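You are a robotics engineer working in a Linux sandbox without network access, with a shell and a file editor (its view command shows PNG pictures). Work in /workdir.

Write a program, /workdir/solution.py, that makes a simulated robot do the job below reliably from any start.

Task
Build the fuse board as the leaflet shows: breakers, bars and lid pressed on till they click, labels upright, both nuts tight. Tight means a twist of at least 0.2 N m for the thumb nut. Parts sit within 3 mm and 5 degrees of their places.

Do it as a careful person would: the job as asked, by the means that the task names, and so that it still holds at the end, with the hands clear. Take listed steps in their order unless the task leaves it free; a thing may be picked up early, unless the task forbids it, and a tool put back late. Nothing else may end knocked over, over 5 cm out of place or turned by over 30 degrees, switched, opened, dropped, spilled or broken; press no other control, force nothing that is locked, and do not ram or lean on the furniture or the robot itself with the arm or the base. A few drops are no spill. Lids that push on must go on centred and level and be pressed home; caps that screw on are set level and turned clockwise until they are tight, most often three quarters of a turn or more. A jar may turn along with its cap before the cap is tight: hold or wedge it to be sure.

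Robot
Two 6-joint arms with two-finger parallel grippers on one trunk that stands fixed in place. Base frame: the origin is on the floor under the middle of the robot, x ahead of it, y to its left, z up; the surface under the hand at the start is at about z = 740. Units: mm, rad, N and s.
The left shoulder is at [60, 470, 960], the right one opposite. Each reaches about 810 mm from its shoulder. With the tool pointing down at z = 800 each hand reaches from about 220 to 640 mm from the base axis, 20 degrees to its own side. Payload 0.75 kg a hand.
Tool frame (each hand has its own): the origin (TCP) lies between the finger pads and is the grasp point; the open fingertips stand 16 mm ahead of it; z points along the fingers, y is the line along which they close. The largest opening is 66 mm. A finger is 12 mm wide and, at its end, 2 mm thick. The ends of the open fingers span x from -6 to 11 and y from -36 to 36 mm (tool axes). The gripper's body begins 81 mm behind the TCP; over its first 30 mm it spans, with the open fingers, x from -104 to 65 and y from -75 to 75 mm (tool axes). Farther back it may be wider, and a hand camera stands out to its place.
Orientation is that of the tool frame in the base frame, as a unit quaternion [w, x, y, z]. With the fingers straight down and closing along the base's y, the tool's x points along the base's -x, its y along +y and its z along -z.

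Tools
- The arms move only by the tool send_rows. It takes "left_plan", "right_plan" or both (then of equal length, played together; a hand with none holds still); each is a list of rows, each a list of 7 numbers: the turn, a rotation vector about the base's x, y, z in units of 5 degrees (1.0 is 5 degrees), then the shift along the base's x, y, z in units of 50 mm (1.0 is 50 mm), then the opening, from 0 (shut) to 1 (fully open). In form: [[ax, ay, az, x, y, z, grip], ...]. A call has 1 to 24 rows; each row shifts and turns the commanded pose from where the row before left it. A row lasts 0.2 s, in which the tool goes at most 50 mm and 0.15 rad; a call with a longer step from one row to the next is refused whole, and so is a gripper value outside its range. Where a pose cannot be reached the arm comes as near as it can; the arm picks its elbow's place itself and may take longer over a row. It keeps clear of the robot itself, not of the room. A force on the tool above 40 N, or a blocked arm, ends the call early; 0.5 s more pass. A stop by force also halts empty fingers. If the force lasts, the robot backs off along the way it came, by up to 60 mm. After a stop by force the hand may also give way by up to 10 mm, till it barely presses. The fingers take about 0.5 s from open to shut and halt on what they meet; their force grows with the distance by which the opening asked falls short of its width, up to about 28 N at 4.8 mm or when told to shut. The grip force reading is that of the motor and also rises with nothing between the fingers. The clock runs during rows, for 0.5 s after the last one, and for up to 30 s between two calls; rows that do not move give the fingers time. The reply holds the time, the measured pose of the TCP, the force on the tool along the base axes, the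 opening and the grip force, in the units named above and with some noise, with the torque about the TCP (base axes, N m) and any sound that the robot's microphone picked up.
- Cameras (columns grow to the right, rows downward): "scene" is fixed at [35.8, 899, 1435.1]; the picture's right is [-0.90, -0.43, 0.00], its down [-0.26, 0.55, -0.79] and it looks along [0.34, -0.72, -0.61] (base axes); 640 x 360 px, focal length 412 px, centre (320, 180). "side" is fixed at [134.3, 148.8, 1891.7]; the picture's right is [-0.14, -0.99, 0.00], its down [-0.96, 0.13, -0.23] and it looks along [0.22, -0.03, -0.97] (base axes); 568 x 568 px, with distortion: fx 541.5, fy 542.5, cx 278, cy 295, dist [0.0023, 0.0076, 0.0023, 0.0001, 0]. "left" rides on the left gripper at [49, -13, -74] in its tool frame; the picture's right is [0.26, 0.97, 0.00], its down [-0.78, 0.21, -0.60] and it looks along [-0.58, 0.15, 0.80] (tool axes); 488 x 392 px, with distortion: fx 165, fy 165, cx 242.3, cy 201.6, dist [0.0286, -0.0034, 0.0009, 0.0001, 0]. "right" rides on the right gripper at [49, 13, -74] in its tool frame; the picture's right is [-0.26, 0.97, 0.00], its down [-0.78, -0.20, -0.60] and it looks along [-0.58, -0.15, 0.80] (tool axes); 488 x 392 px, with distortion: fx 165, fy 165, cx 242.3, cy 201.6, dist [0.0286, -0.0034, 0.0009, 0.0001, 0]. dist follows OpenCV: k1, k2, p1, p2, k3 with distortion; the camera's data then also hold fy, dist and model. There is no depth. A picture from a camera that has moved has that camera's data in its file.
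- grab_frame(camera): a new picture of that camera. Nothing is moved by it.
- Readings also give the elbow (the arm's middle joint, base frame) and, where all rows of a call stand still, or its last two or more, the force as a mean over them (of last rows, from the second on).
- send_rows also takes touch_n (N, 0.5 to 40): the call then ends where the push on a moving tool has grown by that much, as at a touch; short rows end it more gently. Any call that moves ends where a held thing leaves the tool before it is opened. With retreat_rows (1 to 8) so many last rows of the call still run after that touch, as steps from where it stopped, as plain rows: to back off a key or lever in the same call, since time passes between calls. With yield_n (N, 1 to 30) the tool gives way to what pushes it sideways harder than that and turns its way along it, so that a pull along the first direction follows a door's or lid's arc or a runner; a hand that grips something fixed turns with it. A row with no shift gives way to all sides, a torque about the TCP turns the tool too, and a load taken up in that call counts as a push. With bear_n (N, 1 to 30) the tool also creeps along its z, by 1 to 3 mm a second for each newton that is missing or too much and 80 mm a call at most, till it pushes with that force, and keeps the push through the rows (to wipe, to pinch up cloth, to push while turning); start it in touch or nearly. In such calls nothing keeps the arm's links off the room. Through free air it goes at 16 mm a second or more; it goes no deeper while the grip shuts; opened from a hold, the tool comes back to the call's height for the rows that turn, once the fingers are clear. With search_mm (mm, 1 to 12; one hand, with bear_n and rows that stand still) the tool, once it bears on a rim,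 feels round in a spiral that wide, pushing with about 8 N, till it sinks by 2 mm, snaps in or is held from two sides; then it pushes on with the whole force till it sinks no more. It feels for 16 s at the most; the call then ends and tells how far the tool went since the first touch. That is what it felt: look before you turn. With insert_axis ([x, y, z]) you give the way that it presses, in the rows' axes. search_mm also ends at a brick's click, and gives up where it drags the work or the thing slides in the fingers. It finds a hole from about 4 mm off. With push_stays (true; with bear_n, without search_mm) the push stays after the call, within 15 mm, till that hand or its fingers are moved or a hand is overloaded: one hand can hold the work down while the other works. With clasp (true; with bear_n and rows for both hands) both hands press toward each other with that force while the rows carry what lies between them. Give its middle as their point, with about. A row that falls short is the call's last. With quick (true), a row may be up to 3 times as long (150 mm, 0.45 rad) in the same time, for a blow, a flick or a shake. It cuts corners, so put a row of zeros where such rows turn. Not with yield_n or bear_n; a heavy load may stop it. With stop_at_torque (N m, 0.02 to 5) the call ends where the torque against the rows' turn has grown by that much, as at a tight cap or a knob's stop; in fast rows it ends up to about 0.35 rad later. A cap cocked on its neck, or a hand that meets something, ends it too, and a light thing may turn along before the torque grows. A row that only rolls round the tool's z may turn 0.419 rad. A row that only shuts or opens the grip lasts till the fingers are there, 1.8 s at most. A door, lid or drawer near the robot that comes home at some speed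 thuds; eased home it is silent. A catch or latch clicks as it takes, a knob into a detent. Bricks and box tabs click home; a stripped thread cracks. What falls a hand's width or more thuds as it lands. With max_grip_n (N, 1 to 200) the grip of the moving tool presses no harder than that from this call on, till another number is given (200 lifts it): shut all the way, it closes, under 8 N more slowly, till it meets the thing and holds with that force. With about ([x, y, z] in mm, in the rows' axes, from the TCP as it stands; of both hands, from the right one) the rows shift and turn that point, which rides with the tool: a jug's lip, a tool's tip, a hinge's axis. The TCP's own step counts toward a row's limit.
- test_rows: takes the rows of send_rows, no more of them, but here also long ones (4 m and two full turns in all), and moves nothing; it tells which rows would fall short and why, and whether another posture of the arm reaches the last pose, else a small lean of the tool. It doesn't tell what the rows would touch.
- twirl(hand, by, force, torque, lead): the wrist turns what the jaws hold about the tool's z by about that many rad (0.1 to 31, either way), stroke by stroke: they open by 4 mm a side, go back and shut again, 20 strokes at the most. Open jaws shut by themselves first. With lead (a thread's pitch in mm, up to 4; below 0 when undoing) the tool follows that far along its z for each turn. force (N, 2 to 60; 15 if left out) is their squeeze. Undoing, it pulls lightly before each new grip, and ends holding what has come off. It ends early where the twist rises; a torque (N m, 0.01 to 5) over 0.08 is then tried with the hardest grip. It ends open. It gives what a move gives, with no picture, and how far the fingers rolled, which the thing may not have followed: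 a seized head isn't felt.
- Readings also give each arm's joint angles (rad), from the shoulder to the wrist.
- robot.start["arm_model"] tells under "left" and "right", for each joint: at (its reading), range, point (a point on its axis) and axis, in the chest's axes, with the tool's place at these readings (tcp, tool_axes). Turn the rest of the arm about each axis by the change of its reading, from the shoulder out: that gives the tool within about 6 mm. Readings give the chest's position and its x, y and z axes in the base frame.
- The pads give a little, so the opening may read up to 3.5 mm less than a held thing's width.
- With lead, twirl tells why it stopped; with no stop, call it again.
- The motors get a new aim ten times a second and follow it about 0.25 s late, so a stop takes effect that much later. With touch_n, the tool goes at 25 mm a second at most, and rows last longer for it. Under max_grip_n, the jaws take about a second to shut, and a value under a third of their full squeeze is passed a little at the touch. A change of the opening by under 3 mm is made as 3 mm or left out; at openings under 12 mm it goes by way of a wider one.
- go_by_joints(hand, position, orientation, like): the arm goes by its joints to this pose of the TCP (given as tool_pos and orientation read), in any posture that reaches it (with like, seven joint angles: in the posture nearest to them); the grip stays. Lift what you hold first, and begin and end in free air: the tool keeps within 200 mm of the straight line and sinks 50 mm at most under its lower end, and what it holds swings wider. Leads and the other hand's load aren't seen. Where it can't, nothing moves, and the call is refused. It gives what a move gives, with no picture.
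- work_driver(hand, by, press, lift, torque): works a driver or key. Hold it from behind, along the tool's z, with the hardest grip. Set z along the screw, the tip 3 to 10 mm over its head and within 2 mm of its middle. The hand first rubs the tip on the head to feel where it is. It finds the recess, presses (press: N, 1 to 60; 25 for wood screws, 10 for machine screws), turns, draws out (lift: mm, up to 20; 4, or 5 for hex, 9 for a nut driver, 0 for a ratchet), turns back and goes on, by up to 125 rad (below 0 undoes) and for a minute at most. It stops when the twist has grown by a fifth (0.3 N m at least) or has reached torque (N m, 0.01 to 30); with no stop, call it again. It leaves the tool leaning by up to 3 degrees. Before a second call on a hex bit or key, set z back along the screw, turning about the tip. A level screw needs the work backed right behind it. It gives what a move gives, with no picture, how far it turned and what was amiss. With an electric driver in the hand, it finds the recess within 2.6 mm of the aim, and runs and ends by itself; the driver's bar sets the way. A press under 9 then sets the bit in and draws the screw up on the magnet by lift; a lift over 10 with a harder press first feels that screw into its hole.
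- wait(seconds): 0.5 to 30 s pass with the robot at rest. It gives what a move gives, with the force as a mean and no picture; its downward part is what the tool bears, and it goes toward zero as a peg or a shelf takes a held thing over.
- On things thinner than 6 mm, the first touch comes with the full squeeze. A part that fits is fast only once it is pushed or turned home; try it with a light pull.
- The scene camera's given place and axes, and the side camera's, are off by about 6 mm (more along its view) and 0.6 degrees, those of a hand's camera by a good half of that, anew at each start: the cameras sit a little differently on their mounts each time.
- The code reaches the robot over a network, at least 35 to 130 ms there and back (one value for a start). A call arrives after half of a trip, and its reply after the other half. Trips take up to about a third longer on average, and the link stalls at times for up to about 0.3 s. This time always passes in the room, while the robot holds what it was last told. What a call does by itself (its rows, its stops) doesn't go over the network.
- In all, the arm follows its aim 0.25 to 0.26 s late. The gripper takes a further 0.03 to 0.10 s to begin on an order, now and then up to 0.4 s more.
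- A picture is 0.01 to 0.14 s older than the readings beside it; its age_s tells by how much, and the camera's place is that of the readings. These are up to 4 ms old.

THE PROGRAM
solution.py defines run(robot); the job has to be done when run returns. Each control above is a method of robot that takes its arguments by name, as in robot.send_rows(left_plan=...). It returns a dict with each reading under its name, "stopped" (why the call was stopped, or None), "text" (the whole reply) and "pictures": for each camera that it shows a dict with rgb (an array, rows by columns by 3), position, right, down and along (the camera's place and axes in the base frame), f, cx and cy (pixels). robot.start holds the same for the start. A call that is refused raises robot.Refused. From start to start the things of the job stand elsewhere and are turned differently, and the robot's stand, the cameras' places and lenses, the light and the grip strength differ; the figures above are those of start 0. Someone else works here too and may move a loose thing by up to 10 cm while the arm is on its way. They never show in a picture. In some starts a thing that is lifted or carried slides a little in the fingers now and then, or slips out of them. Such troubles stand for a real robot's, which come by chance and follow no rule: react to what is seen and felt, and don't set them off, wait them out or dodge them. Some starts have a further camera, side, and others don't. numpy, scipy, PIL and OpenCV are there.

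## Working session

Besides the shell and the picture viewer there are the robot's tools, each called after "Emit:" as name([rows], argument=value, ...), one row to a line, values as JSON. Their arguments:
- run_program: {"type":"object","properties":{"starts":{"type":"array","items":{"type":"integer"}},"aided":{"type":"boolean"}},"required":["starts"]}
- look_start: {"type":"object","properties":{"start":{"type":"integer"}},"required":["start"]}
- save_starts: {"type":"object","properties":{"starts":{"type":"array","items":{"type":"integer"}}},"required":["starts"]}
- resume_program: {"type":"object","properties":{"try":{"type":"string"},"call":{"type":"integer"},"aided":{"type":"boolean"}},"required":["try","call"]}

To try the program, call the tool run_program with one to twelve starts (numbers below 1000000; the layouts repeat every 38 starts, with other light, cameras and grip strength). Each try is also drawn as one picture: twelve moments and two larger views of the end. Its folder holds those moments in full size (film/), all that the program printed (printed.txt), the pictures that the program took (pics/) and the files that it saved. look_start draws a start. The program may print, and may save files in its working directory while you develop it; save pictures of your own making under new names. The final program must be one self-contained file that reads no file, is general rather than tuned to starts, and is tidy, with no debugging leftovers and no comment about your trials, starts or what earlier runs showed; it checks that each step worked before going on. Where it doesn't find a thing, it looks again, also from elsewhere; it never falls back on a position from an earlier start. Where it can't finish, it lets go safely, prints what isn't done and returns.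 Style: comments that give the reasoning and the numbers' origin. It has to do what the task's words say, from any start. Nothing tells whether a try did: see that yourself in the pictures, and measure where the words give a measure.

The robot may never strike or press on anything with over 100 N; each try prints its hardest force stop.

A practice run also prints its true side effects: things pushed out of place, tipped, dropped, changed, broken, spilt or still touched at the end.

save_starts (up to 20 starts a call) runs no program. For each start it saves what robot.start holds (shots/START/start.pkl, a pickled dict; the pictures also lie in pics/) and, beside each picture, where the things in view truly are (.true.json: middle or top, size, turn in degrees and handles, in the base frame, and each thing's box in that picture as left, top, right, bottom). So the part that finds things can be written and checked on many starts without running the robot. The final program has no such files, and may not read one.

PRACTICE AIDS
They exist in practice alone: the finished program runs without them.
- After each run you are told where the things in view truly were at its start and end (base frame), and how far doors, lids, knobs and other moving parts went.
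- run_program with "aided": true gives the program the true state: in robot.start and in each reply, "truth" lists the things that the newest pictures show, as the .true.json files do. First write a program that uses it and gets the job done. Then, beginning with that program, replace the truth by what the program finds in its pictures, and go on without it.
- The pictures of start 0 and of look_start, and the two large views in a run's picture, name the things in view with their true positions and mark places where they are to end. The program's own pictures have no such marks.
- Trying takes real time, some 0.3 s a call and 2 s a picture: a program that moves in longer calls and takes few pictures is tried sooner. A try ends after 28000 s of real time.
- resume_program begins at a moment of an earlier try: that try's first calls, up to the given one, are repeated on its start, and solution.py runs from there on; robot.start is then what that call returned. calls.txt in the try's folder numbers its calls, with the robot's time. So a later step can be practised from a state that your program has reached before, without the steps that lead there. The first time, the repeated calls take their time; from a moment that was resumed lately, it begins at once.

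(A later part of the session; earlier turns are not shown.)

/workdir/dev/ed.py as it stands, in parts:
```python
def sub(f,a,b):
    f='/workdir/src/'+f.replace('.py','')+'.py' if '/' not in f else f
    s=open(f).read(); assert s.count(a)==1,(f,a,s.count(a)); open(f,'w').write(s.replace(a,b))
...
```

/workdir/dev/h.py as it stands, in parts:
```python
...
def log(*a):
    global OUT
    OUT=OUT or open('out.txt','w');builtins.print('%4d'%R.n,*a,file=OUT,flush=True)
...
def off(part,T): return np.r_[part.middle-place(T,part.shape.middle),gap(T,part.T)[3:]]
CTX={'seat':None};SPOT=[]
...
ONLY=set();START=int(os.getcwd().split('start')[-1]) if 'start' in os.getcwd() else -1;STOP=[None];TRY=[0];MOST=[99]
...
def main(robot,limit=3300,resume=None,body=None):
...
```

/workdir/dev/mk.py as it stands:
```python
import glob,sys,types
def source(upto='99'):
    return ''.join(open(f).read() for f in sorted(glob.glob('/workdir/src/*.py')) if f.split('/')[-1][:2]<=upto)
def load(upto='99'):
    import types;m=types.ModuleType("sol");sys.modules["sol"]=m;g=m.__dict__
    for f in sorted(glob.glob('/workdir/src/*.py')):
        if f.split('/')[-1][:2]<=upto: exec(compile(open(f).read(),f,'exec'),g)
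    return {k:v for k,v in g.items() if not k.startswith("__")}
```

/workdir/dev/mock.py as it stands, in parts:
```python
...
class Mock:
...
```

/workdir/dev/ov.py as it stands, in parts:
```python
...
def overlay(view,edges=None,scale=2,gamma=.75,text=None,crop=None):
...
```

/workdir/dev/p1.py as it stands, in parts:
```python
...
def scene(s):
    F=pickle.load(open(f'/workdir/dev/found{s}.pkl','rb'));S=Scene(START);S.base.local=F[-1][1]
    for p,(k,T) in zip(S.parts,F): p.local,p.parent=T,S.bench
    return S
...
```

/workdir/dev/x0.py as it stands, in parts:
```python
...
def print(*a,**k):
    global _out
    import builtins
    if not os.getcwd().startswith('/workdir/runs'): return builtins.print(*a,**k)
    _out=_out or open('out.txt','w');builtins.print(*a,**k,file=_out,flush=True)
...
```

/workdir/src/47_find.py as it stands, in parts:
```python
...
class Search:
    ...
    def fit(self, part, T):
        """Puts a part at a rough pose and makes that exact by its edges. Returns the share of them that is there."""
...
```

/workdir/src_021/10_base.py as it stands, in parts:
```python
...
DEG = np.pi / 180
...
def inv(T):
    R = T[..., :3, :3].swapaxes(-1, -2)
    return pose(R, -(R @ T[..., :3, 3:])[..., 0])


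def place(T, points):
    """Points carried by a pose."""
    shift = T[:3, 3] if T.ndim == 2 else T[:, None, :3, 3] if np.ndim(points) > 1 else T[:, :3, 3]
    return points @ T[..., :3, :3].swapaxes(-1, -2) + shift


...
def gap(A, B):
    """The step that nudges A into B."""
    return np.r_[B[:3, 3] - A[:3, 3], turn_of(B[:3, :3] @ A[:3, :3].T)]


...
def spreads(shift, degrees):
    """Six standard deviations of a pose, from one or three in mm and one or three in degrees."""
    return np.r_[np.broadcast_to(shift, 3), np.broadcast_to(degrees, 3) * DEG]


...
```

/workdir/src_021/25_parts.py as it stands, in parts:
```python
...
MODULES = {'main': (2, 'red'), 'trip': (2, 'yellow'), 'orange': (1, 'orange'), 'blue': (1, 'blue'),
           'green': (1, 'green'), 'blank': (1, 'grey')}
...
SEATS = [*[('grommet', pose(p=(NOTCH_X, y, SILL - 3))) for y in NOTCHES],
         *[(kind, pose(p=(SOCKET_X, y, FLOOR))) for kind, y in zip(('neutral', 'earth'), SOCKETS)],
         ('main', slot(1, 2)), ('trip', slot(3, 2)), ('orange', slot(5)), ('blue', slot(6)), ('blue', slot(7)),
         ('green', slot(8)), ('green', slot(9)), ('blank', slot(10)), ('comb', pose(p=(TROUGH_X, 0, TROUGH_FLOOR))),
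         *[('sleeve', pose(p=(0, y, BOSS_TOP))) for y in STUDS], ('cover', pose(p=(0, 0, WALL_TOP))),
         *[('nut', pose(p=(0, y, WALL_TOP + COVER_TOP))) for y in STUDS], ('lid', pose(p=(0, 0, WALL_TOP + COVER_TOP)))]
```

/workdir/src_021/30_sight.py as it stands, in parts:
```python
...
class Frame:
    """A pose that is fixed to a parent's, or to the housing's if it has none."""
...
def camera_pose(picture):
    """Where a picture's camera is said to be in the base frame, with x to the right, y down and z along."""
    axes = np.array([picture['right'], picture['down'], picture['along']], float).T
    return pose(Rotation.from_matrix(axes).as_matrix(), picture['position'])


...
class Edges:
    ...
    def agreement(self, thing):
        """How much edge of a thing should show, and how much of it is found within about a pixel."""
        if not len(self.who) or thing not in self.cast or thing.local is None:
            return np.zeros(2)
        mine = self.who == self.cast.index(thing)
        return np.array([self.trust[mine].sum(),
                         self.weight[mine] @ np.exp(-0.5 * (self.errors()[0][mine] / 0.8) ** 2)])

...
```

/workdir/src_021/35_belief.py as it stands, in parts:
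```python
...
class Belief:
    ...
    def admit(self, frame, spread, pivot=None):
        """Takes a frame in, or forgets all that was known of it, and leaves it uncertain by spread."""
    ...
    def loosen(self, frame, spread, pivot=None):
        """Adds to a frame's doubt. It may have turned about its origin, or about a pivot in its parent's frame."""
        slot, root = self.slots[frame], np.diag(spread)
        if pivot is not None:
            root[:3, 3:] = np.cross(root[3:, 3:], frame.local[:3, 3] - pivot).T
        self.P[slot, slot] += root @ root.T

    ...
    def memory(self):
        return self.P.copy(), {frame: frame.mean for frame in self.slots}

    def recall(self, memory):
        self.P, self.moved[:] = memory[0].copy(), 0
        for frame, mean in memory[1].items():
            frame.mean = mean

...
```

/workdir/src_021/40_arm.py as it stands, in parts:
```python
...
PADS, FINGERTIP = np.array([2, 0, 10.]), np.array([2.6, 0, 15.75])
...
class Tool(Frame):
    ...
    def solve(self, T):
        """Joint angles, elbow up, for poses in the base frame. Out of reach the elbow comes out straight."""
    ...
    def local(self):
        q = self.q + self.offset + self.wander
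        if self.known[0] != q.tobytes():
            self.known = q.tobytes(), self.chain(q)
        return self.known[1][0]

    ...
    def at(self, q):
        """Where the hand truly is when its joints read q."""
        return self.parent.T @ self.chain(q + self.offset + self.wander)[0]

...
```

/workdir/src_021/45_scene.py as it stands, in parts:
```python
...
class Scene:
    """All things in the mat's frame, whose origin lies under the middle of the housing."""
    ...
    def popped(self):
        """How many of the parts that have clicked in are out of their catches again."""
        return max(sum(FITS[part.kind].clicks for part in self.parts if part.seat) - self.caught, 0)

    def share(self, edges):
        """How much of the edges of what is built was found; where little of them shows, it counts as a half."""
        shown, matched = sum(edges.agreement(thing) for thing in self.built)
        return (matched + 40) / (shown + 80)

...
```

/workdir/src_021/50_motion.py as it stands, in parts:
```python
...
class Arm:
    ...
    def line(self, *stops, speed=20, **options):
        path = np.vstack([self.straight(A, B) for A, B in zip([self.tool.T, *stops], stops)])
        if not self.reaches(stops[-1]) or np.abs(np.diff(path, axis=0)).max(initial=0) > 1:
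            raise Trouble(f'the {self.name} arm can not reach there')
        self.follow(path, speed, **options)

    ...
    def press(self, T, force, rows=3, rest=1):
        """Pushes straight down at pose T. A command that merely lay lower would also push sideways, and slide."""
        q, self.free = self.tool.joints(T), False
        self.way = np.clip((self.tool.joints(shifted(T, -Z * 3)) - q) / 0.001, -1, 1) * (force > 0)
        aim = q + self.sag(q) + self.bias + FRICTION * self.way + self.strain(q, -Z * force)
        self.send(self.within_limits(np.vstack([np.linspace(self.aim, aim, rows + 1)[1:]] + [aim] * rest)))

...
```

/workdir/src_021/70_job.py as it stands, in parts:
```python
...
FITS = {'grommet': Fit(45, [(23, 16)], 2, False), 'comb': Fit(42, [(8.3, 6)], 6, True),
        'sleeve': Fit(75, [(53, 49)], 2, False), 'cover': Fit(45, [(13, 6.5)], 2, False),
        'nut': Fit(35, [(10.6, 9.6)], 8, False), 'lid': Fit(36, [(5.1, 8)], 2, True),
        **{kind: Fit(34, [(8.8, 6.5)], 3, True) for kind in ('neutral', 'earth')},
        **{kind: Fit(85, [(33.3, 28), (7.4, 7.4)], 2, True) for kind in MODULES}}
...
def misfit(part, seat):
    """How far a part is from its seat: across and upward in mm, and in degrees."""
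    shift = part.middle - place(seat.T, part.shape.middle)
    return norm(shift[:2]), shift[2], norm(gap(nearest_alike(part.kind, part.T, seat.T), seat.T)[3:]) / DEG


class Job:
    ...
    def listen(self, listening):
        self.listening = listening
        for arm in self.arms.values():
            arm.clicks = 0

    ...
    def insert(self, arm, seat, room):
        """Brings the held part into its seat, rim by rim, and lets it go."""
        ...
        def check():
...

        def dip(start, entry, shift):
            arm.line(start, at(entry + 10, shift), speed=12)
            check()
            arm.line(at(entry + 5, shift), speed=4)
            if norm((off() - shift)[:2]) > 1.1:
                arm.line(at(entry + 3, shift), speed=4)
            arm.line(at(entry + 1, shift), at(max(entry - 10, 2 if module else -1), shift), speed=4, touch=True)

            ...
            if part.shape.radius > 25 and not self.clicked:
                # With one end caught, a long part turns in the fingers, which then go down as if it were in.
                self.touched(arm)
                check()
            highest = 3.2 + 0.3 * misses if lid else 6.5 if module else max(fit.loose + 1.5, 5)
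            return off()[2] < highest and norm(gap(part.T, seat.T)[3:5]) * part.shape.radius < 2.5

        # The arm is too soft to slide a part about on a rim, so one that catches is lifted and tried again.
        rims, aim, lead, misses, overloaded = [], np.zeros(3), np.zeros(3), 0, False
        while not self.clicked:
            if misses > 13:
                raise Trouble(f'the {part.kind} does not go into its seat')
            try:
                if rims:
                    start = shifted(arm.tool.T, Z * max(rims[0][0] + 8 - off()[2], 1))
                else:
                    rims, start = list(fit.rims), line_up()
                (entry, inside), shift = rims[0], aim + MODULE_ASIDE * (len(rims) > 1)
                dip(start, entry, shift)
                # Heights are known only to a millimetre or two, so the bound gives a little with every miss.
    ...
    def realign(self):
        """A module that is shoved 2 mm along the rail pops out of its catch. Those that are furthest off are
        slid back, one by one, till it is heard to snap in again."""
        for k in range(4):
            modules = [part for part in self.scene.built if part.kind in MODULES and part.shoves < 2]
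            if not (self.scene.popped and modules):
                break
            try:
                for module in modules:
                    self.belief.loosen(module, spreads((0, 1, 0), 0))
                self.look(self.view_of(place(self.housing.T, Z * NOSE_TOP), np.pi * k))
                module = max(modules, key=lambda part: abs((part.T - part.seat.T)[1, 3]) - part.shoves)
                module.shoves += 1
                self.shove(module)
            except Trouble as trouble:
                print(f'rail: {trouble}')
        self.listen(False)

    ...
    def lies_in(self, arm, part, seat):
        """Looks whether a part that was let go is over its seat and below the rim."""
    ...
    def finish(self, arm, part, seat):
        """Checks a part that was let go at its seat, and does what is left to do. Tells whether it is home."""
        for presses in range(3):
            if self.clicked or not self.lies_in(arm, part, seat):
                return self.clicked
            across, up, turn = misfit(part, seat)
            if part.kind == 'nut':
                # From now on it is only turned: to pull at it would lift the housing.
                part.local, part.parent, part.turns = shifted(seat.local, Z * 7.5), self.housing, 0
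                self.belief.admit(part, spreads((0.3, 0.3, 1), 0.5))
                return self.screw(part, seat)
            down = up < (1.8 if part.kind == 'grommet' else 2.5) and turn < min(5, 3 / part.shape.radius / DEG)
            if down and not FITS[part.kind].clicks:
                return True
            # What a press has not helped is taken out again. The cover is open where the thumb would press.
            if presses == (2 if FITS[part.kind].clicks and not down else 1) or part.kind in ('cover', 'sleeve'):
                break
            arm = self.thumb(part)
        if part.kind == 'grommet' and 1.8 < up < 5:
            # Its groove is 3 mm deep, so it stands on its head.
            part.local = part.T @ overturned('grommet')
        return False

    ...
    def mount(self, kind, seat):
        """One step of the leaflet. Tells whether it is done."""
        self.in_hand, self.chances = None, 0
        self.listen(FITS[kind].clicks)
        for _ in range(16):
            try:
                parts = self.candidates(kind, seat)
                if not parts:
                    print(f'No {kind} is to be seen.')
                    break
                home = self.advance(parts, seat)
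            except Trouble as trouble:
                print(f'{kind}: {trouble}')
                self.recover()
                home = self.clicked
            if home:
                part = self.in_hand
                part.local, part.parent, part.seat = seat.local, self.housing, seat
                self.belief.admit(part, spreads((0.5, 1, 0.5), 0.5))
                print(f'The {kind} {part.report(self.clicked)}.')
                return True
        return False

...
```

```bash
cd /workdir; cat dev/ed.py; sed -n 1,58p src/45_scene.py; cat dev/mock.py | head -150
```

```text
def sub(f,a,b):
    f='/workdir/src/'+f.replace('.py','')+'.py' if '/' not in f else f
    s=open(f).read(); assert s.count(a)==1,(f,a,s.count(a)); open(f,'w').write(s.replace(a,b))
def cut(f,a,b,new):
    f='/workdir/src/'+f.replace('.py','')+'.py' if '/' not in f else f
    s=open(f).read(); assert s.count(a)==1,(f,a,s.count(a));i=s.index(a);j=len(s) if b is None else s.index(b,i); open(f,'w').write(s[:i]+new+s[j:])


# ---------------------------------------------------------------- the scene

def first_gain(picture):
    """A guess at the gains that take out a camera's colour cast: the palest things in view are white."""
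    pixels = np.asarray(picture['rgb'], float)[::3, ::3].reshape(-1, 3)
    pale = pixels.min(1)
    return RGB[COLOUR['white']] / np.median(pixels[pale >= np.percentile(pale, 96)], 0)


class Hand:
    """What is known of one hand: its pose, the place of its camera, its opening and what it holds."""

    def __init__(self, name, scene, start):
        self.name, self.tool = name, Tool(1 if name == 'right' else -1, scene.base)
        self.mount = Frame(inv(read_pose(start, name)) @ camera_pose(start['pictures'][name]), self.tool)
        self.opening, self.held, self.gain, self.pictures, self.seen_at = OPEN, None, None, 0, np.zeros(6)
        # The joints read 1 to 3 degrees off; the camera sits some 3 mm and 0.3 degrees off its drawn place.
        scene.belief.admit(self.tool, np.repeat([2 * DEG, WANDER], 6))
        scene.belief.admit(self.mount, spreads((3, 2, 4), 0.35))

    def fingers(self):
        """Both blades, then the coarser parts of the gripper, which only serve to mask what they hide."""
        sides = [(side, pose(p=Y * side * self.opening / 2)) for side in (1, -1)]
        return ([Thing(('blade', side), T, self.tool, plain=False) for side, T in sides]
                + [Thing(('knuckle', side), T, self.tool, plain=False) for side, T in sides]
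                + [Thing('palm', np.eye(4), self.tool, plain=False)])


class Part(Thing):
    """A part of the board. Its pose is None while it isn't found. It remembers the grasps that failed on it."""

    def __init__(self, kind):
        super().__init__(kind)
        self.seat, self.last, self.failed = None, None, []
        # How often a grommet was found upside down since it was last lost, and how often a module was slid back.
        self.upsets, self.shoves = 0, 0
        # For a nut: its turns on the stud, the signs that it is tight, and how often it was seen to be down.
        self.turns, self.signs, self.downs = None, 0, 0
        # The twists that were read while it turned; the wrist's friction alone makes about 0.03 N m.
        self.torques = [0.03]

    @property
    def twist(self):
        """The hardest of the last twists on a nut, less what was read while it ran free."""
        return max(self.torques[-8:]) - np.median(self.torques)

    def report(self, clicked):
        if self.turns is None:
            return 'has clicked in' if clicked else 'is seen in its seat'
        return f'is down after {self.turns:.1f} turns, twisted by {self.twist:.2f} N m'

    def lose(self):
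        self.last, self.local, self.upsets = self.last if self.local is None else self.middle, None, 0


class Scene:
"kinematic mock: python mock.py layout [faults]"
import sys,os;sys.path.insert(0,'/workdir/dev')
from h import *
import h,lib0
class Mock:
    class Refused(Exception): pass
    def __init__(s,n,faults):
        s.S=Scene(lib0.load(n));F=pickle.load(open(f'/workdir/dev/found{n}.pkl','rb'));s.S.base.local=F[-1][1];s.faults=faults;s.rng=np.random.default_rng(n)
        for p,(k,T) in zip(s.S.parts,F): p.local,p.parent=T,s.S.bench;p.home=False;p.turn=0
        st=lib0.load(n);s.cam=st['pictures'];s.t=0;s.haul=None;s.arm={};s.drawn={k:hd.mount.local for k,hd in s.S.hands.items()}
        for k,hd in s.S.hands.items():
            a=s.arm[k]=Arm(type('r',(),{'start':st}),s.S,k);a.tool.offset=s.rng.normal(0,.015,6)
        s.start={**s.reply(),'pictures':{k:s.pic(k) for k in s.arm}}
    def reply(s,text='',stopped=None):
        r=dict(t=s.t,text=text,stopped=stopped)
        for k,a in s.arm.items(): T=a.tool.chain(a.tool.q)[0];r.update({k+'_tool_pos':T[:3,3],k+'_orientation':np.roll(Rotation.from_matrix(T[:3,:3]).as_quat(),1),k+'_joint angles':np.insert(a.tool.q,2,0),k+'_opening':a.hand.opening,k+'_contact_force':[0,0,0],k+'_wrist_torque':[0,0,.3*(a.hand.held is not None and a.hand.held.turn>=6.2*6.28)],k+'_grasp_force':0})
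        return r
    def pic(s,k):
        hd=s.arm[k].hand;p=dict(s.cam[k]);C=hd.tool.chain(hd.tool.q)[0]@s.drawn[k]
        p.update(position=C[:3,3],right=C[:3,0],down=C[:3,1],along=C[:3,2]);v=View(p,hd.mount,np.ones(3),hd.fingers())
        p['rgb']=(cv2.GaussianBlur(v.render(s.S.things,1)[3].astype(np.float32),(0,0),.6)+s.rng.normal(0,1,(392,488,3))).clip(0,255).astype(np.uint8);return p
    def grab_frame(s,camera): return {**s.reply(),'pictures':{camera:s.pic(camera)}}
    def go_by_joints(s,hand,position,orientation,like):
        a=s.arm[hand];a.aim=np.delete(like,2);s.step(a);return s.reply()
    def seat_of(s,p):
        for k,T in SEATS:
            if k==p.kind and norm((p.middle-place(T,p.shape.middle))[:2])<(8 if k=='nut' else 3): return T
    def step(s,a):
        c=a.aim-a.sag(a.tool.q);before=a.tool.T;a.tool.q=np.clip(a.tool.q,c-FRICTION,c+FRICTION);p=a.hand.held;pen=0
        if s.haul is not None: a.tool.q=a.tool.joints(shifted(a.tool.T,Z*(s.haul-place(a.tool.T,PADS))[2]));return
        if p is None and a.hand.opening<3:
            for o in s.S.loose:
                if s.seat_of(o) is not None and norm((o.middle-place(a.tool.T,FINGERTIP))[:2])<12: p=o;pen=place(o.T,(0,0,NOSE_TOP if o.kind in MODULES else 2*o.shape.middle[2]))[2]-place(a.tool.T,FINGERTIP)[2]
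        elif p:
            T=s.seat_of(p);low=place(p.T,p.shape.hull)[:,2].min()
            floor=-8 if T is None else T[2,3]+(max(7.7-1.2*p.turn/6.28,0) if p.kind=='nut' else 3*(FITS[p.kind].clicks and not p.home))
            pen=floor-low
            if T is None and low<0 and place(before@p.local,p.shape.hull)[:,2].min()>-1: pen=-low
            if T is not None and p.kind=='nut' and pen>-1: p.turn-=gap(before,a.tool.T)[5]
            p.turn=min(p.turn,6.2*6.28)
        if pen>0:
            T=shifted(a.tool.T,Z*pen)
            if getattr(s,'touch',0) or pen>3:
                T=pose(T[:3,:3],np.r_[place(before,PADS)[:2]-(T[:3,:3]@PADS)[:2],T[2,3]]) if p.kind=='nut' else before
            a.tool.q=a.tool.joints(T)
            if pen>12 and FITS[p.kind].clicks and not p.home and s.seat_of(p) is not None: p.home=True;s.text='heard: snap';a.tool.q=a.tool.joints(shifted(a.tool.T,-Z*3))
        s.touch=pen>0
    def drop(s,a,wild=False):
        p=a.hand.held;T=s.seat_of(p);p.local,p.parent,a.hand.held=p.T,s.S.bench,None
        if wild: p.local=pose(rot(s.rng.normal(size=3)),(-170,s.rng.uniform(-300,300),20));T=None
        if T is None or p.T[2,3]>T[2,3]+12: p.local=Relief(s.S.fixed).settle(p.shape,RESTS[p.kind]+MISHAPS[p.kind]+SET_DOWN.get(p.kind,[])+(ON_BACK+ON_SIDE if p.kind in('grommet','nut','sleeve') else []),p.T[None])[0]
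        else: p.local=pose(rot(Z*gap(np.eye(4),p.T)[5]),np.r_[T[:2,3],p.T[2,3] if p.kind=='nut' else T[2,3]])
    def send_rows(s,left_plan=None,right_plan=None,**k):
        a=s.arm['left' if left_plan else 'right'];s.text,s.stop='',None;rows=np.array(left_plan or right_plan)
        assert len(rows)<25 and norm(rows[:,3:6],axis=1).max()<=1 and norm(rows[:,:3],axis=1).max()*5*DEG<=(.45 if k.get('quick') else .15) and 0<=rows[:,6].min()<=rows[:,6].max()<=1
        for r in rows:
            a.aim=a.tool.solve(nudged(a.tool.chain(a.aim)[0],np.r_[r[3:6]*50,r[:3]*5*DEG]));s.step(a);s.t+=.2;want=r[6]*66
            if a.hand.held and want>a.hand.opening: s.drop(a)
            if not a.hand.held and want<a.hand.opening:
                for p in s.S.loose:
                    ys=np.arange(-a.hand.opening/2,a.hand.opening/2,.2);hit=ys[p.shape.outside(place(inv(p.T)@a.tool.T,PADS+np.outer(ys,Y)+X))<1.2]
                    if len(hit) and np.ptp(hit)>want+2.4: a.hand.held,a.hand.opening=p,np.ptp(hit)-2.4;p.local,p.parent=shifted(inv(a.tool.T)@p.T,-Y*(hit[0]+hit[-1])/2),a.tool
            P=place(a.tool.T,PADS);fin=abs(P[0]+FIN_X)<4 and abs(P[1])<30 and 55<P[2]<80 and h.J.in_hand is not None and h.J.in_hand.kind=='lid';trough=abs(P[0]-TROUGH_X)<4 and abs(P[1])<60 and P[2]<35
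            if want==0 and s.haul is None and (trough or fin) and (a.hand.held is None or fin):
                if a.hand.held: p=a.hand.held;p.local,p.parent,a.hand.held=p.T,s.S.bench,None
                s.haul=P;a.hand.opening=16 if trough else 8
            if want>0: s.haul=None
            if s.haul is not None:
                d=(P-s.haul)*(1,1,0);L=s.S.beside_mat+[s.S.table,s.S.base]
                for t in L: t.local=shifted(t.local,-d)
            elif not a.hand.held: a.hand.opening=want
            if s.faults and a.hand.held and norm(r[3:6])>.5 and s.rng.random()<.012*s.faults: s.drop(a,True);s.stop='the held thing left the tool'
            if s.faults and not a.hand.held and norm(r[3:6])>.5 and s.rng.random()<.006*s.faults and h.J.in_hand and h.J.in_hand.local is not None:
                p=min(s.S.loose,key=lambda p:norm(p.middle-h.J.in_hand.middle));T=shifted(p.T,np.r_[s.rng.normal(0,30,2),0])
                if Room([t for t in s.S.things if t is not p]).headroom(place(T,p.shape.skin)*(1,1,0),0,5)==0: p.local=T;log('MOCK moved',p.kind,p.middle)
            if s.stop: a.aim=a.tool.q+a.sag(a.tool.q);break
        return s.reply(s.text,s.stop)
if __name__=='__main__':
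    n=int(sys.argv[1]);d=f'/tmp/mock{n}';os.system(f'rm -rf {d}');os.makedirs(d);os.chdir(d)
    h.MOST[0]=5;h.ONLY.update(os.environ.get('ONLY','').split())
    main(Mock(n,float(sys.argv[2]) if len(sys.argv)>2 else 0),int(sys.argv[3]) if len(sys.argv)>3 else 550)
```

Emit:
save_starts(starts=[229])

```text
shots/229: start.pkl, pics/000_scene.true.json, pics/000_right.true.json, pics/000_left.true.json, pics/000_side.true.json
```

```bash
cd /workdir; cat > dev/t229.py <<'E'
import sys,os,json,glob,pickle;sys.path[:0]=['/workdir/dev','/workdir']
import mk;globals().update(mk.load());import ov
np.set_printoptions(precision=1,suppress=True,linewidth=200)
st=pickle.load(open('shots/229/start.pkl','rb'));run='runs/022_start229/pics/'
S=Scene(st);hand=S.hands['left'];drawn=hand.mount.local.copy()
def see(n,opening=66):
    p=json.load(open(run+'%03d_left.json'%n));p['rgb']=cv2.imread(run+'%03d_left.png'%n)[...,::-1].copy()
    hand.tool.q=hand.tool.solve(camera_pose(p)@inv(drawn));hand.opening=opening
    return S.see(hand,p)
for n in (0,17,20,22,25,33): e=see(n);print(n,'%.2f'%S.share(e))
S.surveyed=True
for p,(k,T) in list(zip(S.parts,SEATS))[:9]:
    p.seat=Frame(T,S.housing);p.local,p.parent=T,S.housing;S.belief.admit(p,spreads((0.5,1,0.5),0.5))
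mods=[p for p in S.built if p.kind in MODULES]
blue=mods[-1];T=blue.local;blue.local=None
for n in (260,298,336): e=see(n);print(n,'%.2f'%S.share(e))
blue.local=T
mem=S.belief.memory();seen=hand.seen_at
for name,sp,sp2 in (('old',spreads((0,1,0),0),None),('y2',spreads((0,2,0),0),spreads((0,1,0),0)),('y3',spreads((0,3,0),0),spreads((0,1,0),0)),('y2 tilt',spreads((0,2,0),(2,0,0)),spreads((0,1,0),(1,0,0)))):
    S.belief.recall(mem);hand.seen_at=seen;print(name)
    for n in (369,371,384,386,398,400,413,415):
        for m in mods:
            if n in (369,384,398,413): S.belief.loosen(m,sp)
            elif sp2 is not None: S.belief.loosen(m,sp2)
        e=see(n);print(n,'%.2f'%S.share(e),' '.join('%s %.1f (%d/%d)'%(m.kind,(m.T-m.seat.T)[1,3],*e.agreement(m)[::-1]) for m in mods),gap(blue.seat.T,blue.T)/([1]*3+[DEG]*3))
        cv2.imwrite('v/t%s_%d.png'%(name[:2],n),ov.overlay(e.view,e,2)[...,::-1])
E
./py dev/t229.py
```

```text
0 0.68
17 0.69
20 0.71
22 0.52
25 0.63
33 0.62
260 0.68
298 0.65
336 0.69
old
369 0.67 main -0.3 (100/123) trip 0.9 (116/144) orange 0.2 (79/144) blue -3.7 (66/92) [ 0.2 -3.7  0.2  0.5  0.2  0. ]
371 0.72 main -0.1 (158/197) trip 1.2 (181/210) orange 0.8 (115/152) blue -3.9 (36/49) [ 0.  -3.9  0.2  0.3  0.1  0.4]
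384 0.70 main 0.0 (108/130) trip 1.1 (110/162) orange 0.6 (55/84) blue -4.2 (83/131) [ 0.  -4.2  0.2  0.2  0.1  0.4]
386 0.69 main 0.2 (156/197) trip 0.9 (179/223) orange 0.6 (105/146) blue -4.1 (149/224) [ 0.1 -4.1  0.4  0.3 -0.   0.5]
398 0.68 main -0.1 (102/125) trip 1.3 (118/145) orange 0.6 (87/148) blue -4.1 (67/91) [ 0.1 -4.1  0.4  0.3  0.   0.4]
400 0.71 main -0.1 (124/152) trip 1.3 (152/188) orange 0.7 (133/198) blue -4.1 (153/211) [ 0.1 -4.1  0.6  0.1 -0.1  0.4]
413 0.70 main 0.1 (110/133) trip 1.1 (109/164) orange 0.3 (55/83) blue -4.6 (93/137) [ 0.1 -4.6  0.6  0.1 -0.1  0.4]
415 0.72 main 0.3 (142/168) trip 1.2 (156/198) orange 0.9 (167/219) blue -4.5 (104/142) [ 0.2 -4.5  0.7  0.1 -0.1  0.4]
y2
369 0.67 main -0.4 (100/123) trip 0.9 (115/144) orange 0.2 (76/143) blue -4.1 (66/92) [ 0.2 -4.1  0.2  0.3  0.2 -0. ]
371 0.73 main 0.1 (160/197) trip 1.3 (183/212) orange 1.1 (125/152) blue -4.1 (36/50) [ 0.1 -4.1  0.2  0.1  0.1  0.3]
384 0.71 main 0.1 (108/130) trip 1.4 (128/162) orange 0.4 (59/86) blue -4.4 (85/132) [ 0.  -4.4  0.2  0.1  0.1  0.3]
386 0.69 main 0.1 (150/183) trip 1.1 (167/206) orange 0.7 (106/146) blue -4.1 (148/224) [ 0.1 -4.1  0.4  0.3 -0.   0.4]
398 0.68 main 0.1 (103/125) trip 1.5 (119/145) orange 0.6 (88/148) blue -4.2 (67/91) [ 0.1 -4.2  0.4  0.3  0.   0.4]
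400 0.72 main -0.4 (127/152) trip 1.6 (152/188) orange 0.9 (137/198) blue -4.0 (158/211) [ 0.1 -4.   0.6  0.  -0.1  0.4]
413 0.71 main 0.3 (109/133) trip 1.2 (108/164) orange 0.2 (55/83) blue -4.8 (97/137) [ 0.1 -4.8  0.6  0.  -0.1  0.4]
415 0.73 main 0.4 (143/168) trip 1.6 (157/198) orange 1.1 (174/219) blue -4.4 (105/142) [ 0.2 -4.4  0.7  0.  -0.1  0.4]
y3
369 0.67 main -0.4 (100/123) trip 0.8 (115/143) orange 0.1 (75/143) blue -4.3 (66/92) [ 0.2 -4.3  0.2  0.2  0.2 -0. ]
371 0.72 main 0.1 (160/198) trip 1.3 (183/213) orange 1.1 (126/152) blue -4.2 (36/50) [ 0.1 -4.2  0.2 -0.   0.1  0.3]
384 0.71 main 0.0 (108/130) trip 1.2 (125/155) orange 0.5 (61/89) blue -4.5 (83/131) [ 0.1 -4.5  0.3 -0.   0.1  0.3]
386 0.69 main 0.2 (153/193) trip 1.0 (173/215) orange 0.7 (106/146) blue -4.1 (148/224) [ 0.1 -4.1  0.4  0.2 -0.   0.4]
398 0.68 main -0.0 (102/125) trip 1.4 (118/145) orange 0.6 (88/148) blue -4.2 (67/91) [ 0.1 -4.2  0.5  0.2  0.   0.4]
400 0.72 main -0.5 (127/152) trip 1.5 (151/188) orange 0.9 (137/198) blue -4.1 (158/211) [ 0.1 -4.1  0.6  0.  -0.1  0.4]
413 0.71 main 0.2 (109/133) trip 1.1 (108/164) orange 0.2 (55/83) blue -4.8 (96/137) [ 0.1 -4.8  0.6 -0.  -0.1  0.4]
415 0.73 main 0.3 (143/168) trip 1.5 (157/198) orange 1.1 (174/220) blue -4.4 (105/142) [ 0.2 -4.4  0.7 -0.  -0.1  0.4]
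y2 tilt
369 0.67 main 0.2 (100/122) trip 2.1 (117/143) orange -1.6 (73/142) blue -2.7 (68/92) [ 0.2 -2.7  0.2  1.5  0.2  0. ]
371 0.72 main 0.7 (161/206) trip 1.8 (192/220) orange 1.0 (125/152) blue -4.0 (36/50) [ 0.1 -4.   0.1  0.1  0.1  0.4]
384 0.72 main 0.9 (110/132) trip 1.8 (115/134) orange 0.4 (59/88) blue -0.8 (85/120) [ 0.  -0.8  0.2  3.2  0.1  0.4]
386 0.69 main 1.8 (154/184) trip 0.7 (168/208) orange 0.5 (108/146) blue -3.2 (142/225) [ 0.1 -3.2  0.3  1.1 -0.   0.4]
398 0.67 main 1.1 (103/124) trip 2.5 (120/144) orange -0.3 (78/147) blue -3.3 (67/91) [ 0.1 -3.3  0.4  1.   0.   0.4]
400 0.72 main 0.7 (128/153) trip 1.4 (151/187) orange -1.7 (142/196) blue -4.6 (171/220) [ 0.1 -4.6  0.5 -0.7 -0.   0.3]
413 0.72 main 0.8 (110/133) trip 1.6 (104/133) orange -1.3 (57/83) blue -5.1 (97/137) [ 0.1 -5.1  0.5 -0.3 -0.   0.3]
415 0.73 main 1.5 (148/172) trip 0.6 (156/196) orange 1.0 (173/220) blue -4.6 (104/142) [ 0.2 -4.6  0.6 -0.2 -0.1  0.4]
```

```bash
cd /workdir; cat >> dev/t229.py <<'E'
print('----')
S.belief.recall(mem);hand.seen_at=seen
for n in (369,371,384,386,398,400,413,415,443):
    for m in mods:
        if n in (369,384,398,413): S.belief.loosen(m,spreads((0,2,0),0))
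    e=see(n);T=inv(S.housing.T)@hand.tool.T;print(n,'pads',place(T,PADS),'z axis',T[:3,2].round(2)*10,'housing',S.housing.T[:3,3],'base',S.base.T[:3,3])
E
sed -i "s/^for name,sp,sp2 in (.*/for name,sp,sp2 in ():/" dev/t229.py; ./py dev/t229.py; grep -n -A22 "def nose_hold" src/60_plan.py; sed -n 1,40p src/25_parts.py | grep -n -i "seat\|slot" ; grep -n -A14 "^SEATS" src/25_parts.py
```

```text
0 0.68
17 0.69
20 0.71
22 0.52
25 0.63
33 0.62
260 0.68
298 0.65
336 0.69
----
369 pads [-41.9  -1.7 236.2] z axis [ 2.5 -0.  -9.7] housing [-0.  -1.5 -0.1] base [-531.3 -101.4 -745. ]
371 pads [ 0.5 71.5 94. ] z axis [ 0.1 -1.4 -9.9] housing [-0.2 -1.2 -0. ] base [-532.5  -99.4 -747.5]
384 pads [-38.1  -0.  235.4] z axis [ 2.4 -0.1 -9.7] housing [-0.5 -1.1 -0. ] base [-531.7  -99.7 -746.3]
386 pads [-0.3 37.3 92.8] z axis [ 0.  -1.5 -9.9] housing [-0.6 -1.  -0. ] base [-531.7  -99.3 -747.3]
398 pads [-40.5   1.3 231. ] z axis [ 2.4  0.  -9.7] housing [-0.6 -1.1 -0. ] base [-531.7  -99.2 -747.1]
400 pads [  1.4 -12.4  93.2] z axis [-0.  -2.6 -9.7] housing [-0.7 -0.9 -0. ] base [-531.2  -99.5 -747.5]
413 pads [-38.2  -0.6 230.8] z axis [ 2.4  0.  -9.7] housing [-0.8 -0.9 -0. ] base [-530.8  -99.6 -747.1]
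415 pads [-1.9  6.6 93.3] z axis [ 0.  -2.7 -9.6] housing [-0.9 -0.8 -0. ] base [-530.5  -99.7 -747.3]
443 pads [-150.3  -49.9  101.2] z axis [ 5.   0.6 -8.6] housing [-0.9 -0.8 -0. ] base [-530.7 -100.1 -747. ]
212:    def nose_hold(self):
213-        """The hand, grasp and width for a module on the rail. The cover leaves only the top 3 mm of its nose free."""
214-        grasps, widths, charges = grasps_of(self.part.kind, ())
215-        free = 3 if any(thing.kind == 'cover' for thing in self.scene.built) else 12
216-        lowest = place(grasps, FINGERTIP)[:, 2] - 5 * np.abs(grasps[:, 2, 0])
217-        grasps = shifted(grasps, np.outer(NOSE_TOP - free - lowest, Z))
218-        total = np.where(np.abs(grasps[:, 0, 1]) > 0.99, self.costs(self.part.T, grasps, widths, 25) + charges, np.inf)
219-        if not np.isfinite(total).any():
220-            raise Trouble(f'no hand reaches the {self.part.kind}')
221-        h, g = np.unravel_index(total.argmin(), total.shape)
222-        return self.names[h], grasps[g], widths[g]
223-
224-    def pointing(self, point, tip, opening, charge, rise=0, pushing=0):
225-        """The best hand and pose for having the tool's point tip at a point. charge adds to the attitudes' costs."""
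226-        T = pose(ATTITUDES, point - ATTITUDES @ tip)
227-        total = self.effort(T, opening - PLAY, rise, pushing) + charge
228-        if not np.isfinite(total).any():
229-            raise Trouble(f'no hand reaches {np.round(point)}')
230-        h, k = np.unravel_index(total.argmin(), total.shape)
231-        return self.names[h], T[k]
232-
233-    def strokes(self, seat):
234-        """The hand and the row of poses, clockwise about a nut's seat, that give the longest stroke. It is best to
3:# mat; x points away from the robot, y to its left. A part's own frame is that of its seat, with the origin in
123:SEATS = [*[('grommet', pose(p=(NOTCH_X, y, SILL - 3))) for y in NOTCHES],
124-         *[(kind, pose(p=(SOCKET_X, y, FLOOR))) for kind, y in zip(('neutral', 'earth'), SOCKETS)],
125-         ('main', slot(1, 2)), ('trip', slot(3, 2)), ('orange', slot(5)), ('blue', slot(6)), ('blue', slot(7)),
126-         ('green', slot(8)), ('green', slot(9)), ('blank', slot(10)), ('comb', pose(p=(TROUGH_X, 0, TROUGH_FLOOR))),
127-         *[('sleeve', pose(p=(0, y, BOSS_TOP))) for y in STUDS], ('cover', pose(p=(0, 0, WALL_TOP))),
128-         *[('nut', pose(p=(0, y, WALL_TOP + COVER_TOP))) for y in STUDS], ('lid', pose(p=(0, 0, WALL_TOP + COVER_TOP)))]
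```

```bash
cd /workdir; cat > /tmp/e1.py <<'E'
import sys;sys.path[:0]=['/workdir/dev']
from ed import *
sub('45_scene','''        """How many of the parts that have clicked in are out of their catches again."""
        return max(sum(FITS[part.kind].clicks for part in self.parts if part.seat) - self.caught, 0)
''','''        """How many of the parts that have clicked in are out of their catches again; -1 if one more has caught."""
        return sum(FITS[part.kind].clicks for part in self.parts if part.seat) - self.caught
''')
sub('70_job','''            if not (self.scene.popped and modules):''','''            if self.scene.popped < 1 or not modules:''')
sub('70_job','''        def dip(start, entry, shift):
            arm.line(start, at(entry + 10, shift), speed=12)
            check()
''','''        def caught():
            """A snap that is heard without a press counts only if no catch is missing then. Else it is that of a
            neighbour that had popped out, or a pop has undone it."""
            if self.scene.popped >= 0:
                self.listen(fit.clicks)
            return self.clicked

        def dip(start, entry, shift):
            arm.line(start, at(entry + 10, shift), speed=12)
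            if caught():
                # It has clicked as the push let off, and now pulls at the housing.
                return arm.press(at(0), 5)
            check()
''')
sub('70_job','''        rims, aim, lead, misses, overloaded = [], np.zeros(3), np.zeros(3), 0, False
        while not self.clicked:
''','''        rims, aim, lead, misses, overloaded = [], np.zeros(3), np.zeros(3), 0, False
        caught()
        while not self.clicked:
''')
sub('70_job','''                dip(start, entry, shift)
                # Heights''','''                dip(start, entry, shift)
                if caught():
                    break
                # Heights''')
sub('70_job','''        """Checks a part that was let go at its seat, and does what is left to do. Tells whether it is home."""
''','''        """Checks a part that was let go at its seat, and does what is left to do. Tells whether it is home."""
        if self.clicked and self.scene.popped >= 0 and part.kind in MODULES:
            # A catch is missing. If this module is the one that is out of its slot, it is put in afresh.
            self.listen(True)
            return self.lies_in(arm, part, seat) and misfit(part, seat)[0] < 2.5
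''')
sub('70_job','''        self.in_hand, self.chances = None, 0
        self.listen(FITS[kind].clicks)
        for _ in range(16):
            try:
''','''        self.in_hand, self.chances = None, 0
        for _ in range(16):
            self.listen(FITS[kind].clicks)
            try:
''')
E
./py /tmp/e1.py; grep -n "popped" src/*.py; for r in 019_start212 019_start215; do grep -B12 -A6 "heard: snap" runs/$r/out.txt | grep -B12 -A6 "^ *\(464\|329\|136\) .*heard" | cut -c1-170; echo ======; done
```

```text
src/45_scene.py:100:    def popped(self):
src/70_job.py:503:            neighbour that had popped out, or a pop has undone it."""
src/70_job.py:504:            if self.scene.popped >= 0:
src/70_job.py:616:            if self.scene.popped < 1 or not modules:
src/70_job.py:741:        if self.clicked and self.scene.popped >= 0 and part.kind in MODULES:
src/70_job.py:855:        faults = [kind for kind, _ in left] + ['a part has popped out of its catch'] * scene.popped
======
======
```

```bash
cd /workdir; cat > /tmp/e2.py <<'E'
import sys;sys.path[:0]=['/workdir/dev']
from ed import *
sub('70_job','''            """A snap that is heard without a press counts only if no catch is missing then. Else it is that of a
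            neighbour that had popped out, or a pop has undone it."""
            if self.scene.popped >= 0:
''','''            """A snap that is heard without a press counts only if the part is low and no catch is missing then.
            Else it is that of a neighbour that had popped out, or a pop has undone it."""
            if self.scene.popped >= 0 or off()[2] > 20:
''')
E
./py /tmp/e2.py; cat > dev/mockpop.py <<'E'
import sys,os;sys.path.insert(0,'/workdir/dev')
from mock import *
import h
class M(Mock):
    done=set();count=0
    def send_rows(s,**k):
        r=Mock.send_rows(s,**k);J=h.J;p=J.in_hand;names=[f.f_code.co_name for f in frames()]
        def once(key,sound):
            if key not in s.done and 'heard' not in r['text']: s.done.add(key);r['text']='heard: '+sound;log('MOCK',key)
        if p and p.kind=='trip' and 'dip' in names:
            if 'A' in s.done and misfit(p,CTX['seat'])[1]<8: once('B','snap')
            if misfit(p,CTX['seat'])[1]<30: once('A','pop')
        if p and p.kind=='orange' and 'release' in names and 'insert' in names: once('C','pop')
        if 'shove' in names and 'push' in names: once('D','snap')
        if p and p.kind=='blue' and 'push' in names and 'E' not in s.done and 'heard' in r['text']: r['text']='';s.done.add('E');log('MOCK muted')
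        if p and p.kind=='blue' and 'E' in s.done and 'dip' in names: once('F','snap')
        return r
def frames():
    f=sys._getframe()
    while f: yield f;f=f.f_back
n=int(sys.argv[1]);d=f'/tmp/mockp{n}';os.system(f'rm -rf {d}');os.makedirs(d);os.chdir(d)
h.MOST[0]=5;h.ONLY.update('main trip orange blue'.split())
main(M(n,0),280)
E
cd dev; timeout 300 ../py mockpop.py 0; grep -n "MOCK\|heard\|!!\|lies_in\|inserted\|pull\|Trace\|Error" /tmp/mockp0/out.txt | cut -c1-150
```

```text
53 The main has clicked in.
85 The trip is seen in its seat.
132 The orange is seen in its seat.
339 SKIPPED blue
413 The blue is seen in its seat.
440 Not done: a part has popped out of its catch
440 end t 381 wall 119 wait 53 pics 91
34:  50    >> ['heard: snap']
37:  53   inserted True
38:  53 !! The main has clicked in.
62:  75 MOCK A
63:  76    >> ['heard: pop']
70:  81    >> ['heard: snap']
73:  84   inserted True
75:  85   lies_in True [ 0.1 -0.1 -0. ][-0.  -0.1  0.1]
76:  85 !! The trip is seen in its seat.
81:  93     pull [-0. -3. -0.] F [0 0 0] 43.99999999999984 mat [533.5 100.5 744.7] yaw 0.1 housing [0.1 0.1 0. ][ 0. -0.  0.]
83:  93 MOCK D
84:  94    >> ['heard: snap']
116: 128    >> ['heard: snap']
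118: 128 MOCK C
119: 129    >> ['heard: pop']
121: 131   inserted True
123: 132   lies_in True [ 0.2 -0.9 -0.4][-1.3 -0.   0.1]
124: 132 !! The orange is seen in its seat.
129: 140     pull [0. 3. 0.] F [0 0 0] 43.99999999999984 mat [533.3 100.5 744.7] yaw 0.1 housing [0. 0. 0.][ 0. -0. -0.]
139: 154     pull [0. 3. 0.] F [0 0 0] 43.99999999999984 mat [533.3 100.5 744.7] yaw 0.1 housing [-0.1 -0.   0. ][ 0. -0.  0.]
149: 168     pull [-0. -3. -0.] F [0 0 0] 43.99999999999984 mat [533.4 100.5 744.6] yaw 0.1 housing [ 0.2 -0.   0. ][ 0.  -0.  -0.1]
159: 182     pull [0. 3. 0.] F [0 0 0] 43.99999999999984 mat [533.2 100.5 744.7] yaw 0.1 housing [-0.1 -0.1  0. ][ 0. -0.  0.]
191: 214 MOCK muted
201: 224   inserted False
203: 225   lies_in True [ 0.3 -0.1  0. ][0.  0.2 0. ]
211: 233   lies_in True [-0.2 -0.1 -0.1][0.1 0.3 0.2]
219: 240 MOCK F
220: 241    >> ['heard: snap']
244: 258   inserted False
247: 261   lies_in True [-0.2  0.2 -0. ][0.5 0.1 0.3]
255: 269   lies_in True [0.2 0.  0.2][0.3 0.3 0.2]
282: 294   inserted False
285: 297   lies_in True [ 0.4 -0.2 -0.2][-0.3 -0.   0. ]
293: 305   lies_in True [-0.1 -0.2 -0.1][-0.3  0.1  0.3]
320: 330   inserted False
322: 331   lies_in True [ 0.2  0.1 -0. ][0.3 0.2 0.2]
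330: 339   lies_in True [-0.2  0.6 -0.2][1.3 0.3 0.8]
331: 339 !! SKIPPED blue
337: 347     pull [0. 3. 0.] F [0 0 0] 43.99999999999984 mat [533.5 100.3 744.4] yaw 0.1 housing [ 0.3  0.  -0. ][-0. -0. -0.]
347: 361     pull [0. 3. 0.] F [0 0 0] 43.99999999999984 mat [533.4 100.3 744.4] yaw 0.1 housing [-0.1  0.1 -0. ][-0. -0.  0.]
355: 373     pull [0. 3. 0.] F [0 0 0] 43.99999999999984 mat [533.3 100.4 744.4] yaw 0.1 housing [ 0.3 -0.   0. ][-0. -0. -0.]
389: 409    >> ['heard: snap']
392: 412   inserted True
394: 413   lies_in True [0.4 0.1 0.1][ 0.3 -0.   0.3]
395: 413 !! The blue is seen in its seat.
400: 421     pull [0. 3. 0.] F [0 0 0] 43.99999999999984 mat [533.1 100.6 744.4] yaw 0.2 housing [-0.  -0.1 -0. ][-0. -0. -0.]
410: 435     pull [-0. -3. -0.] F [0 0 0] 43.99999999999984 mat [533.1 100.5 744.4] yaw 0.2 housing [ 0.  0. -0.][-0. -0.  0.]
414: 440 !! Not done: a part has popped out of its catch
415: 440 !! end t 381 wall 119 wait 53 pics 91
```

```bash
cd /workdir; ./py - <<'E'
import cv2,numpy as np
ims=[]
for s in (224,225,226,227,228,230,231):
    im=cv2.imread(f'runs/022_start{s}/film/'+sorted(__import__('os').listdir(f'runs/022_start{s}/film'))[-1]) if 0 else None
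    import os
    fs=sorted(os.listdir(f'runs/022_start{s}/pics'),key=lambda f:int(f.split('_')[0]));fs=[f for f in fs if f.endswith('png')]
    if s==224: print(sorted(os.listdir(f'runs/022_start{s}/film')))
    f=sorted(os.listdir(f'runs/022_start{s}/film'));im=cv2.imread(f'runs/022_start{s}/film/'+[x for x in f if x.endswith(('png','jpg'))][-1]);print(im.shape)
    im=cv2.resize(im,(640,360));cv2.putText(im,str(s),(5,25),0,0.8,(0,255,255),2);ims.append(cv2.resize(im[:,160:560],None,fx=1.2,fy=1.2));cv2.putText(ims[-1],str(s),(5,25),0,0.8,(0,255,255),2)
ims.append(0*ims[0])
cv2.imwrite('v/b.png',np.vstack([np.hstack(ims[:4]),np.hstack(ims[4:])]))
E
```

```text
['00_0s.png', '01_63s.png', '02_114s.png', '03_162s.png', '04_255s.png', '05_395s.png', '06_606s.png', '07_789s.png', '08_970s.png', '09_1135s.png', '10_1401s.png', '11_1660s.png']
(400, 640, 3)
(400, 640, 3)
(400, 640, 3)
(400, 640, 3)
(400, 640, 3)
(400, 640, 3)
(400, 640, 3)
```

View /workdir/v/b.png

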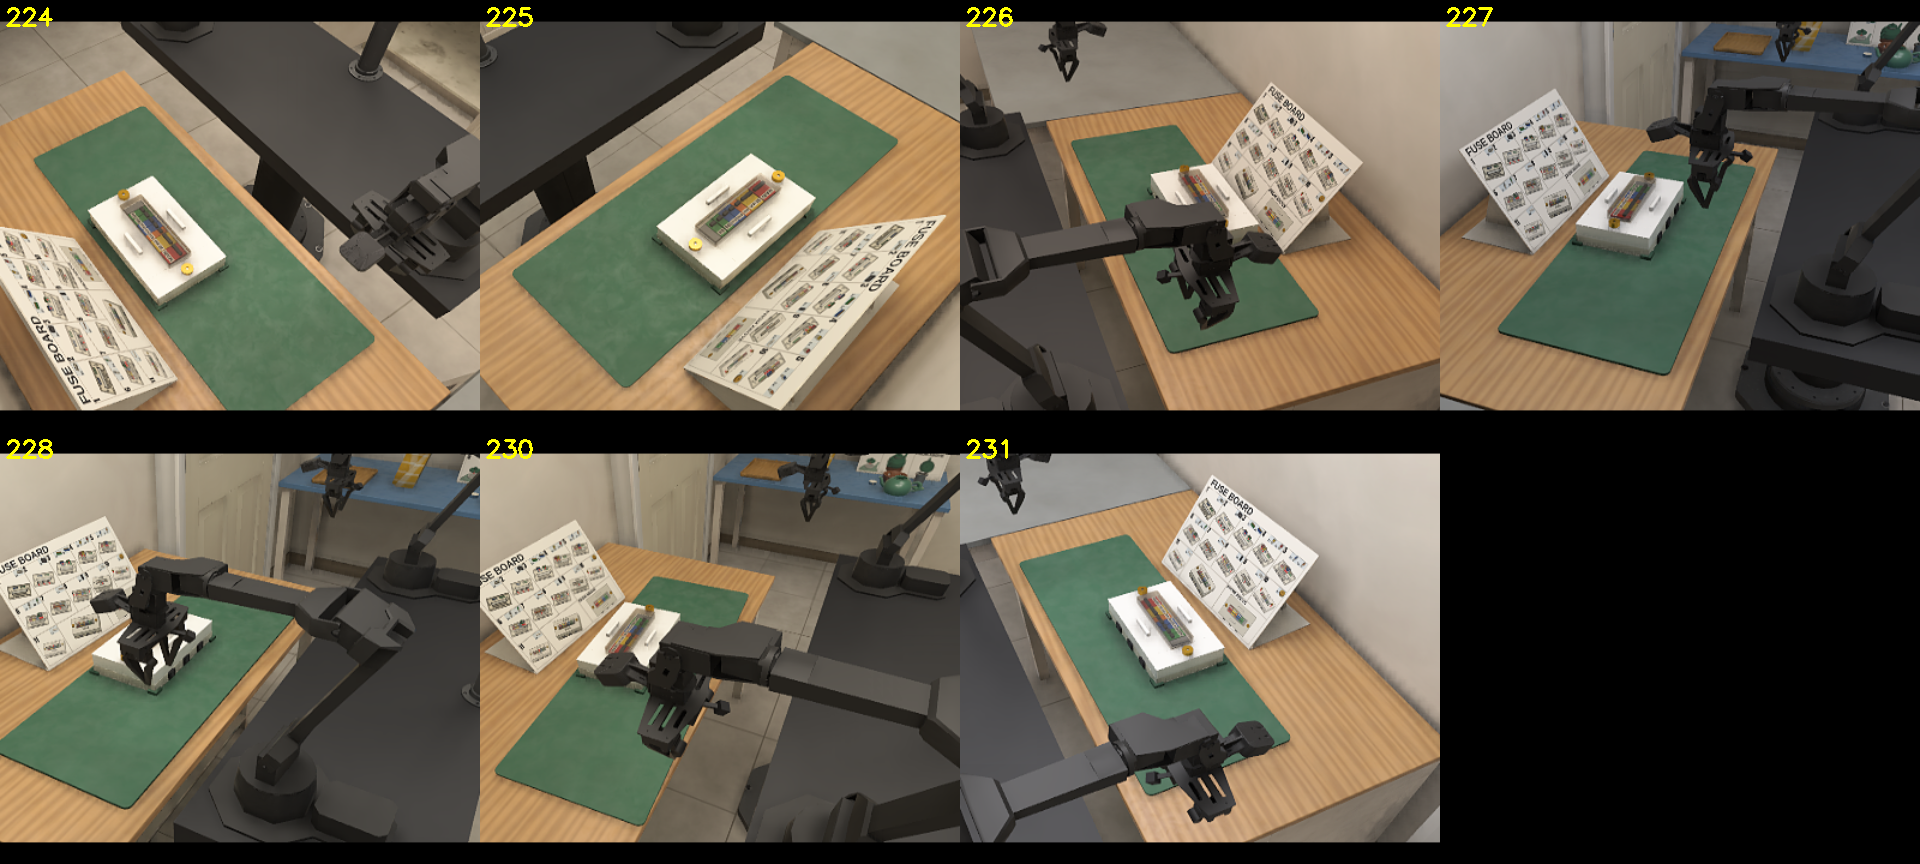

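```bash
cd /workdir; ./py -c "import sys;sys.path[:0]=['dev'];import mk;open('solution.py','w').write(mk.source())"; ./py -c "import solution; print('ok')"; awk 'length>120' solution.py | wc -l; cp -r src src_022; diff runs/022_start229/solution.py solution.py
```

```text
ok
0
977,978c977,978
<         """How many of the parts that have clicked in are out of their catches again."""
<         return max(sum(FITS[part.kind].clicks for part in self.parts if part.seat) - self.caught, 0)
---
>         """How many of the parts that have clicked in are out of their catches again; -1 if one more has caught."""
>         return sum(FITS[part.kind].clicks for part in self.parts if part.seat) - self.caught
2427a2428,2434
>         def caught():
>             """A snap that is heard without a press counts only if the part is low and no catch is missing then.
>             Else it is that of a neighbour that had popped out, or a pop has undone it."""
>             if self.scene.popped >= 0 or off()[2] > 20:
>                 self.listen(fit.clicks)
>             return self.clicked
> 
2429a2437,2439
>             if caught():
>                 # It has clicked as the push let off, and now pulls at the housing.
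>                 return arm.press(at(0), 5)
2460a2471
>         caught()
2470a2482,2483
>                 if caught():
>                     break
2530c2543
<             if not (self.scene.popped and modules):
---
>             if self.scene.popped < 1 or not modules:
2654a2668,2671
>         if self.clicked and self.scene.popped >= 0 and part.kind in MODULES:
>             # A catch is missing. If this module is the one that is out of its slot, it is put in afresh.
>             self.listen(True)
>             return self.lies_in(arm, part, seat) and misfit(part, seat)[0] < 2.5
2725d2741
<         self.listen(FITS[kind].clicks)
2726a2743
>             self.listen(FITS[kind].clicks)
```

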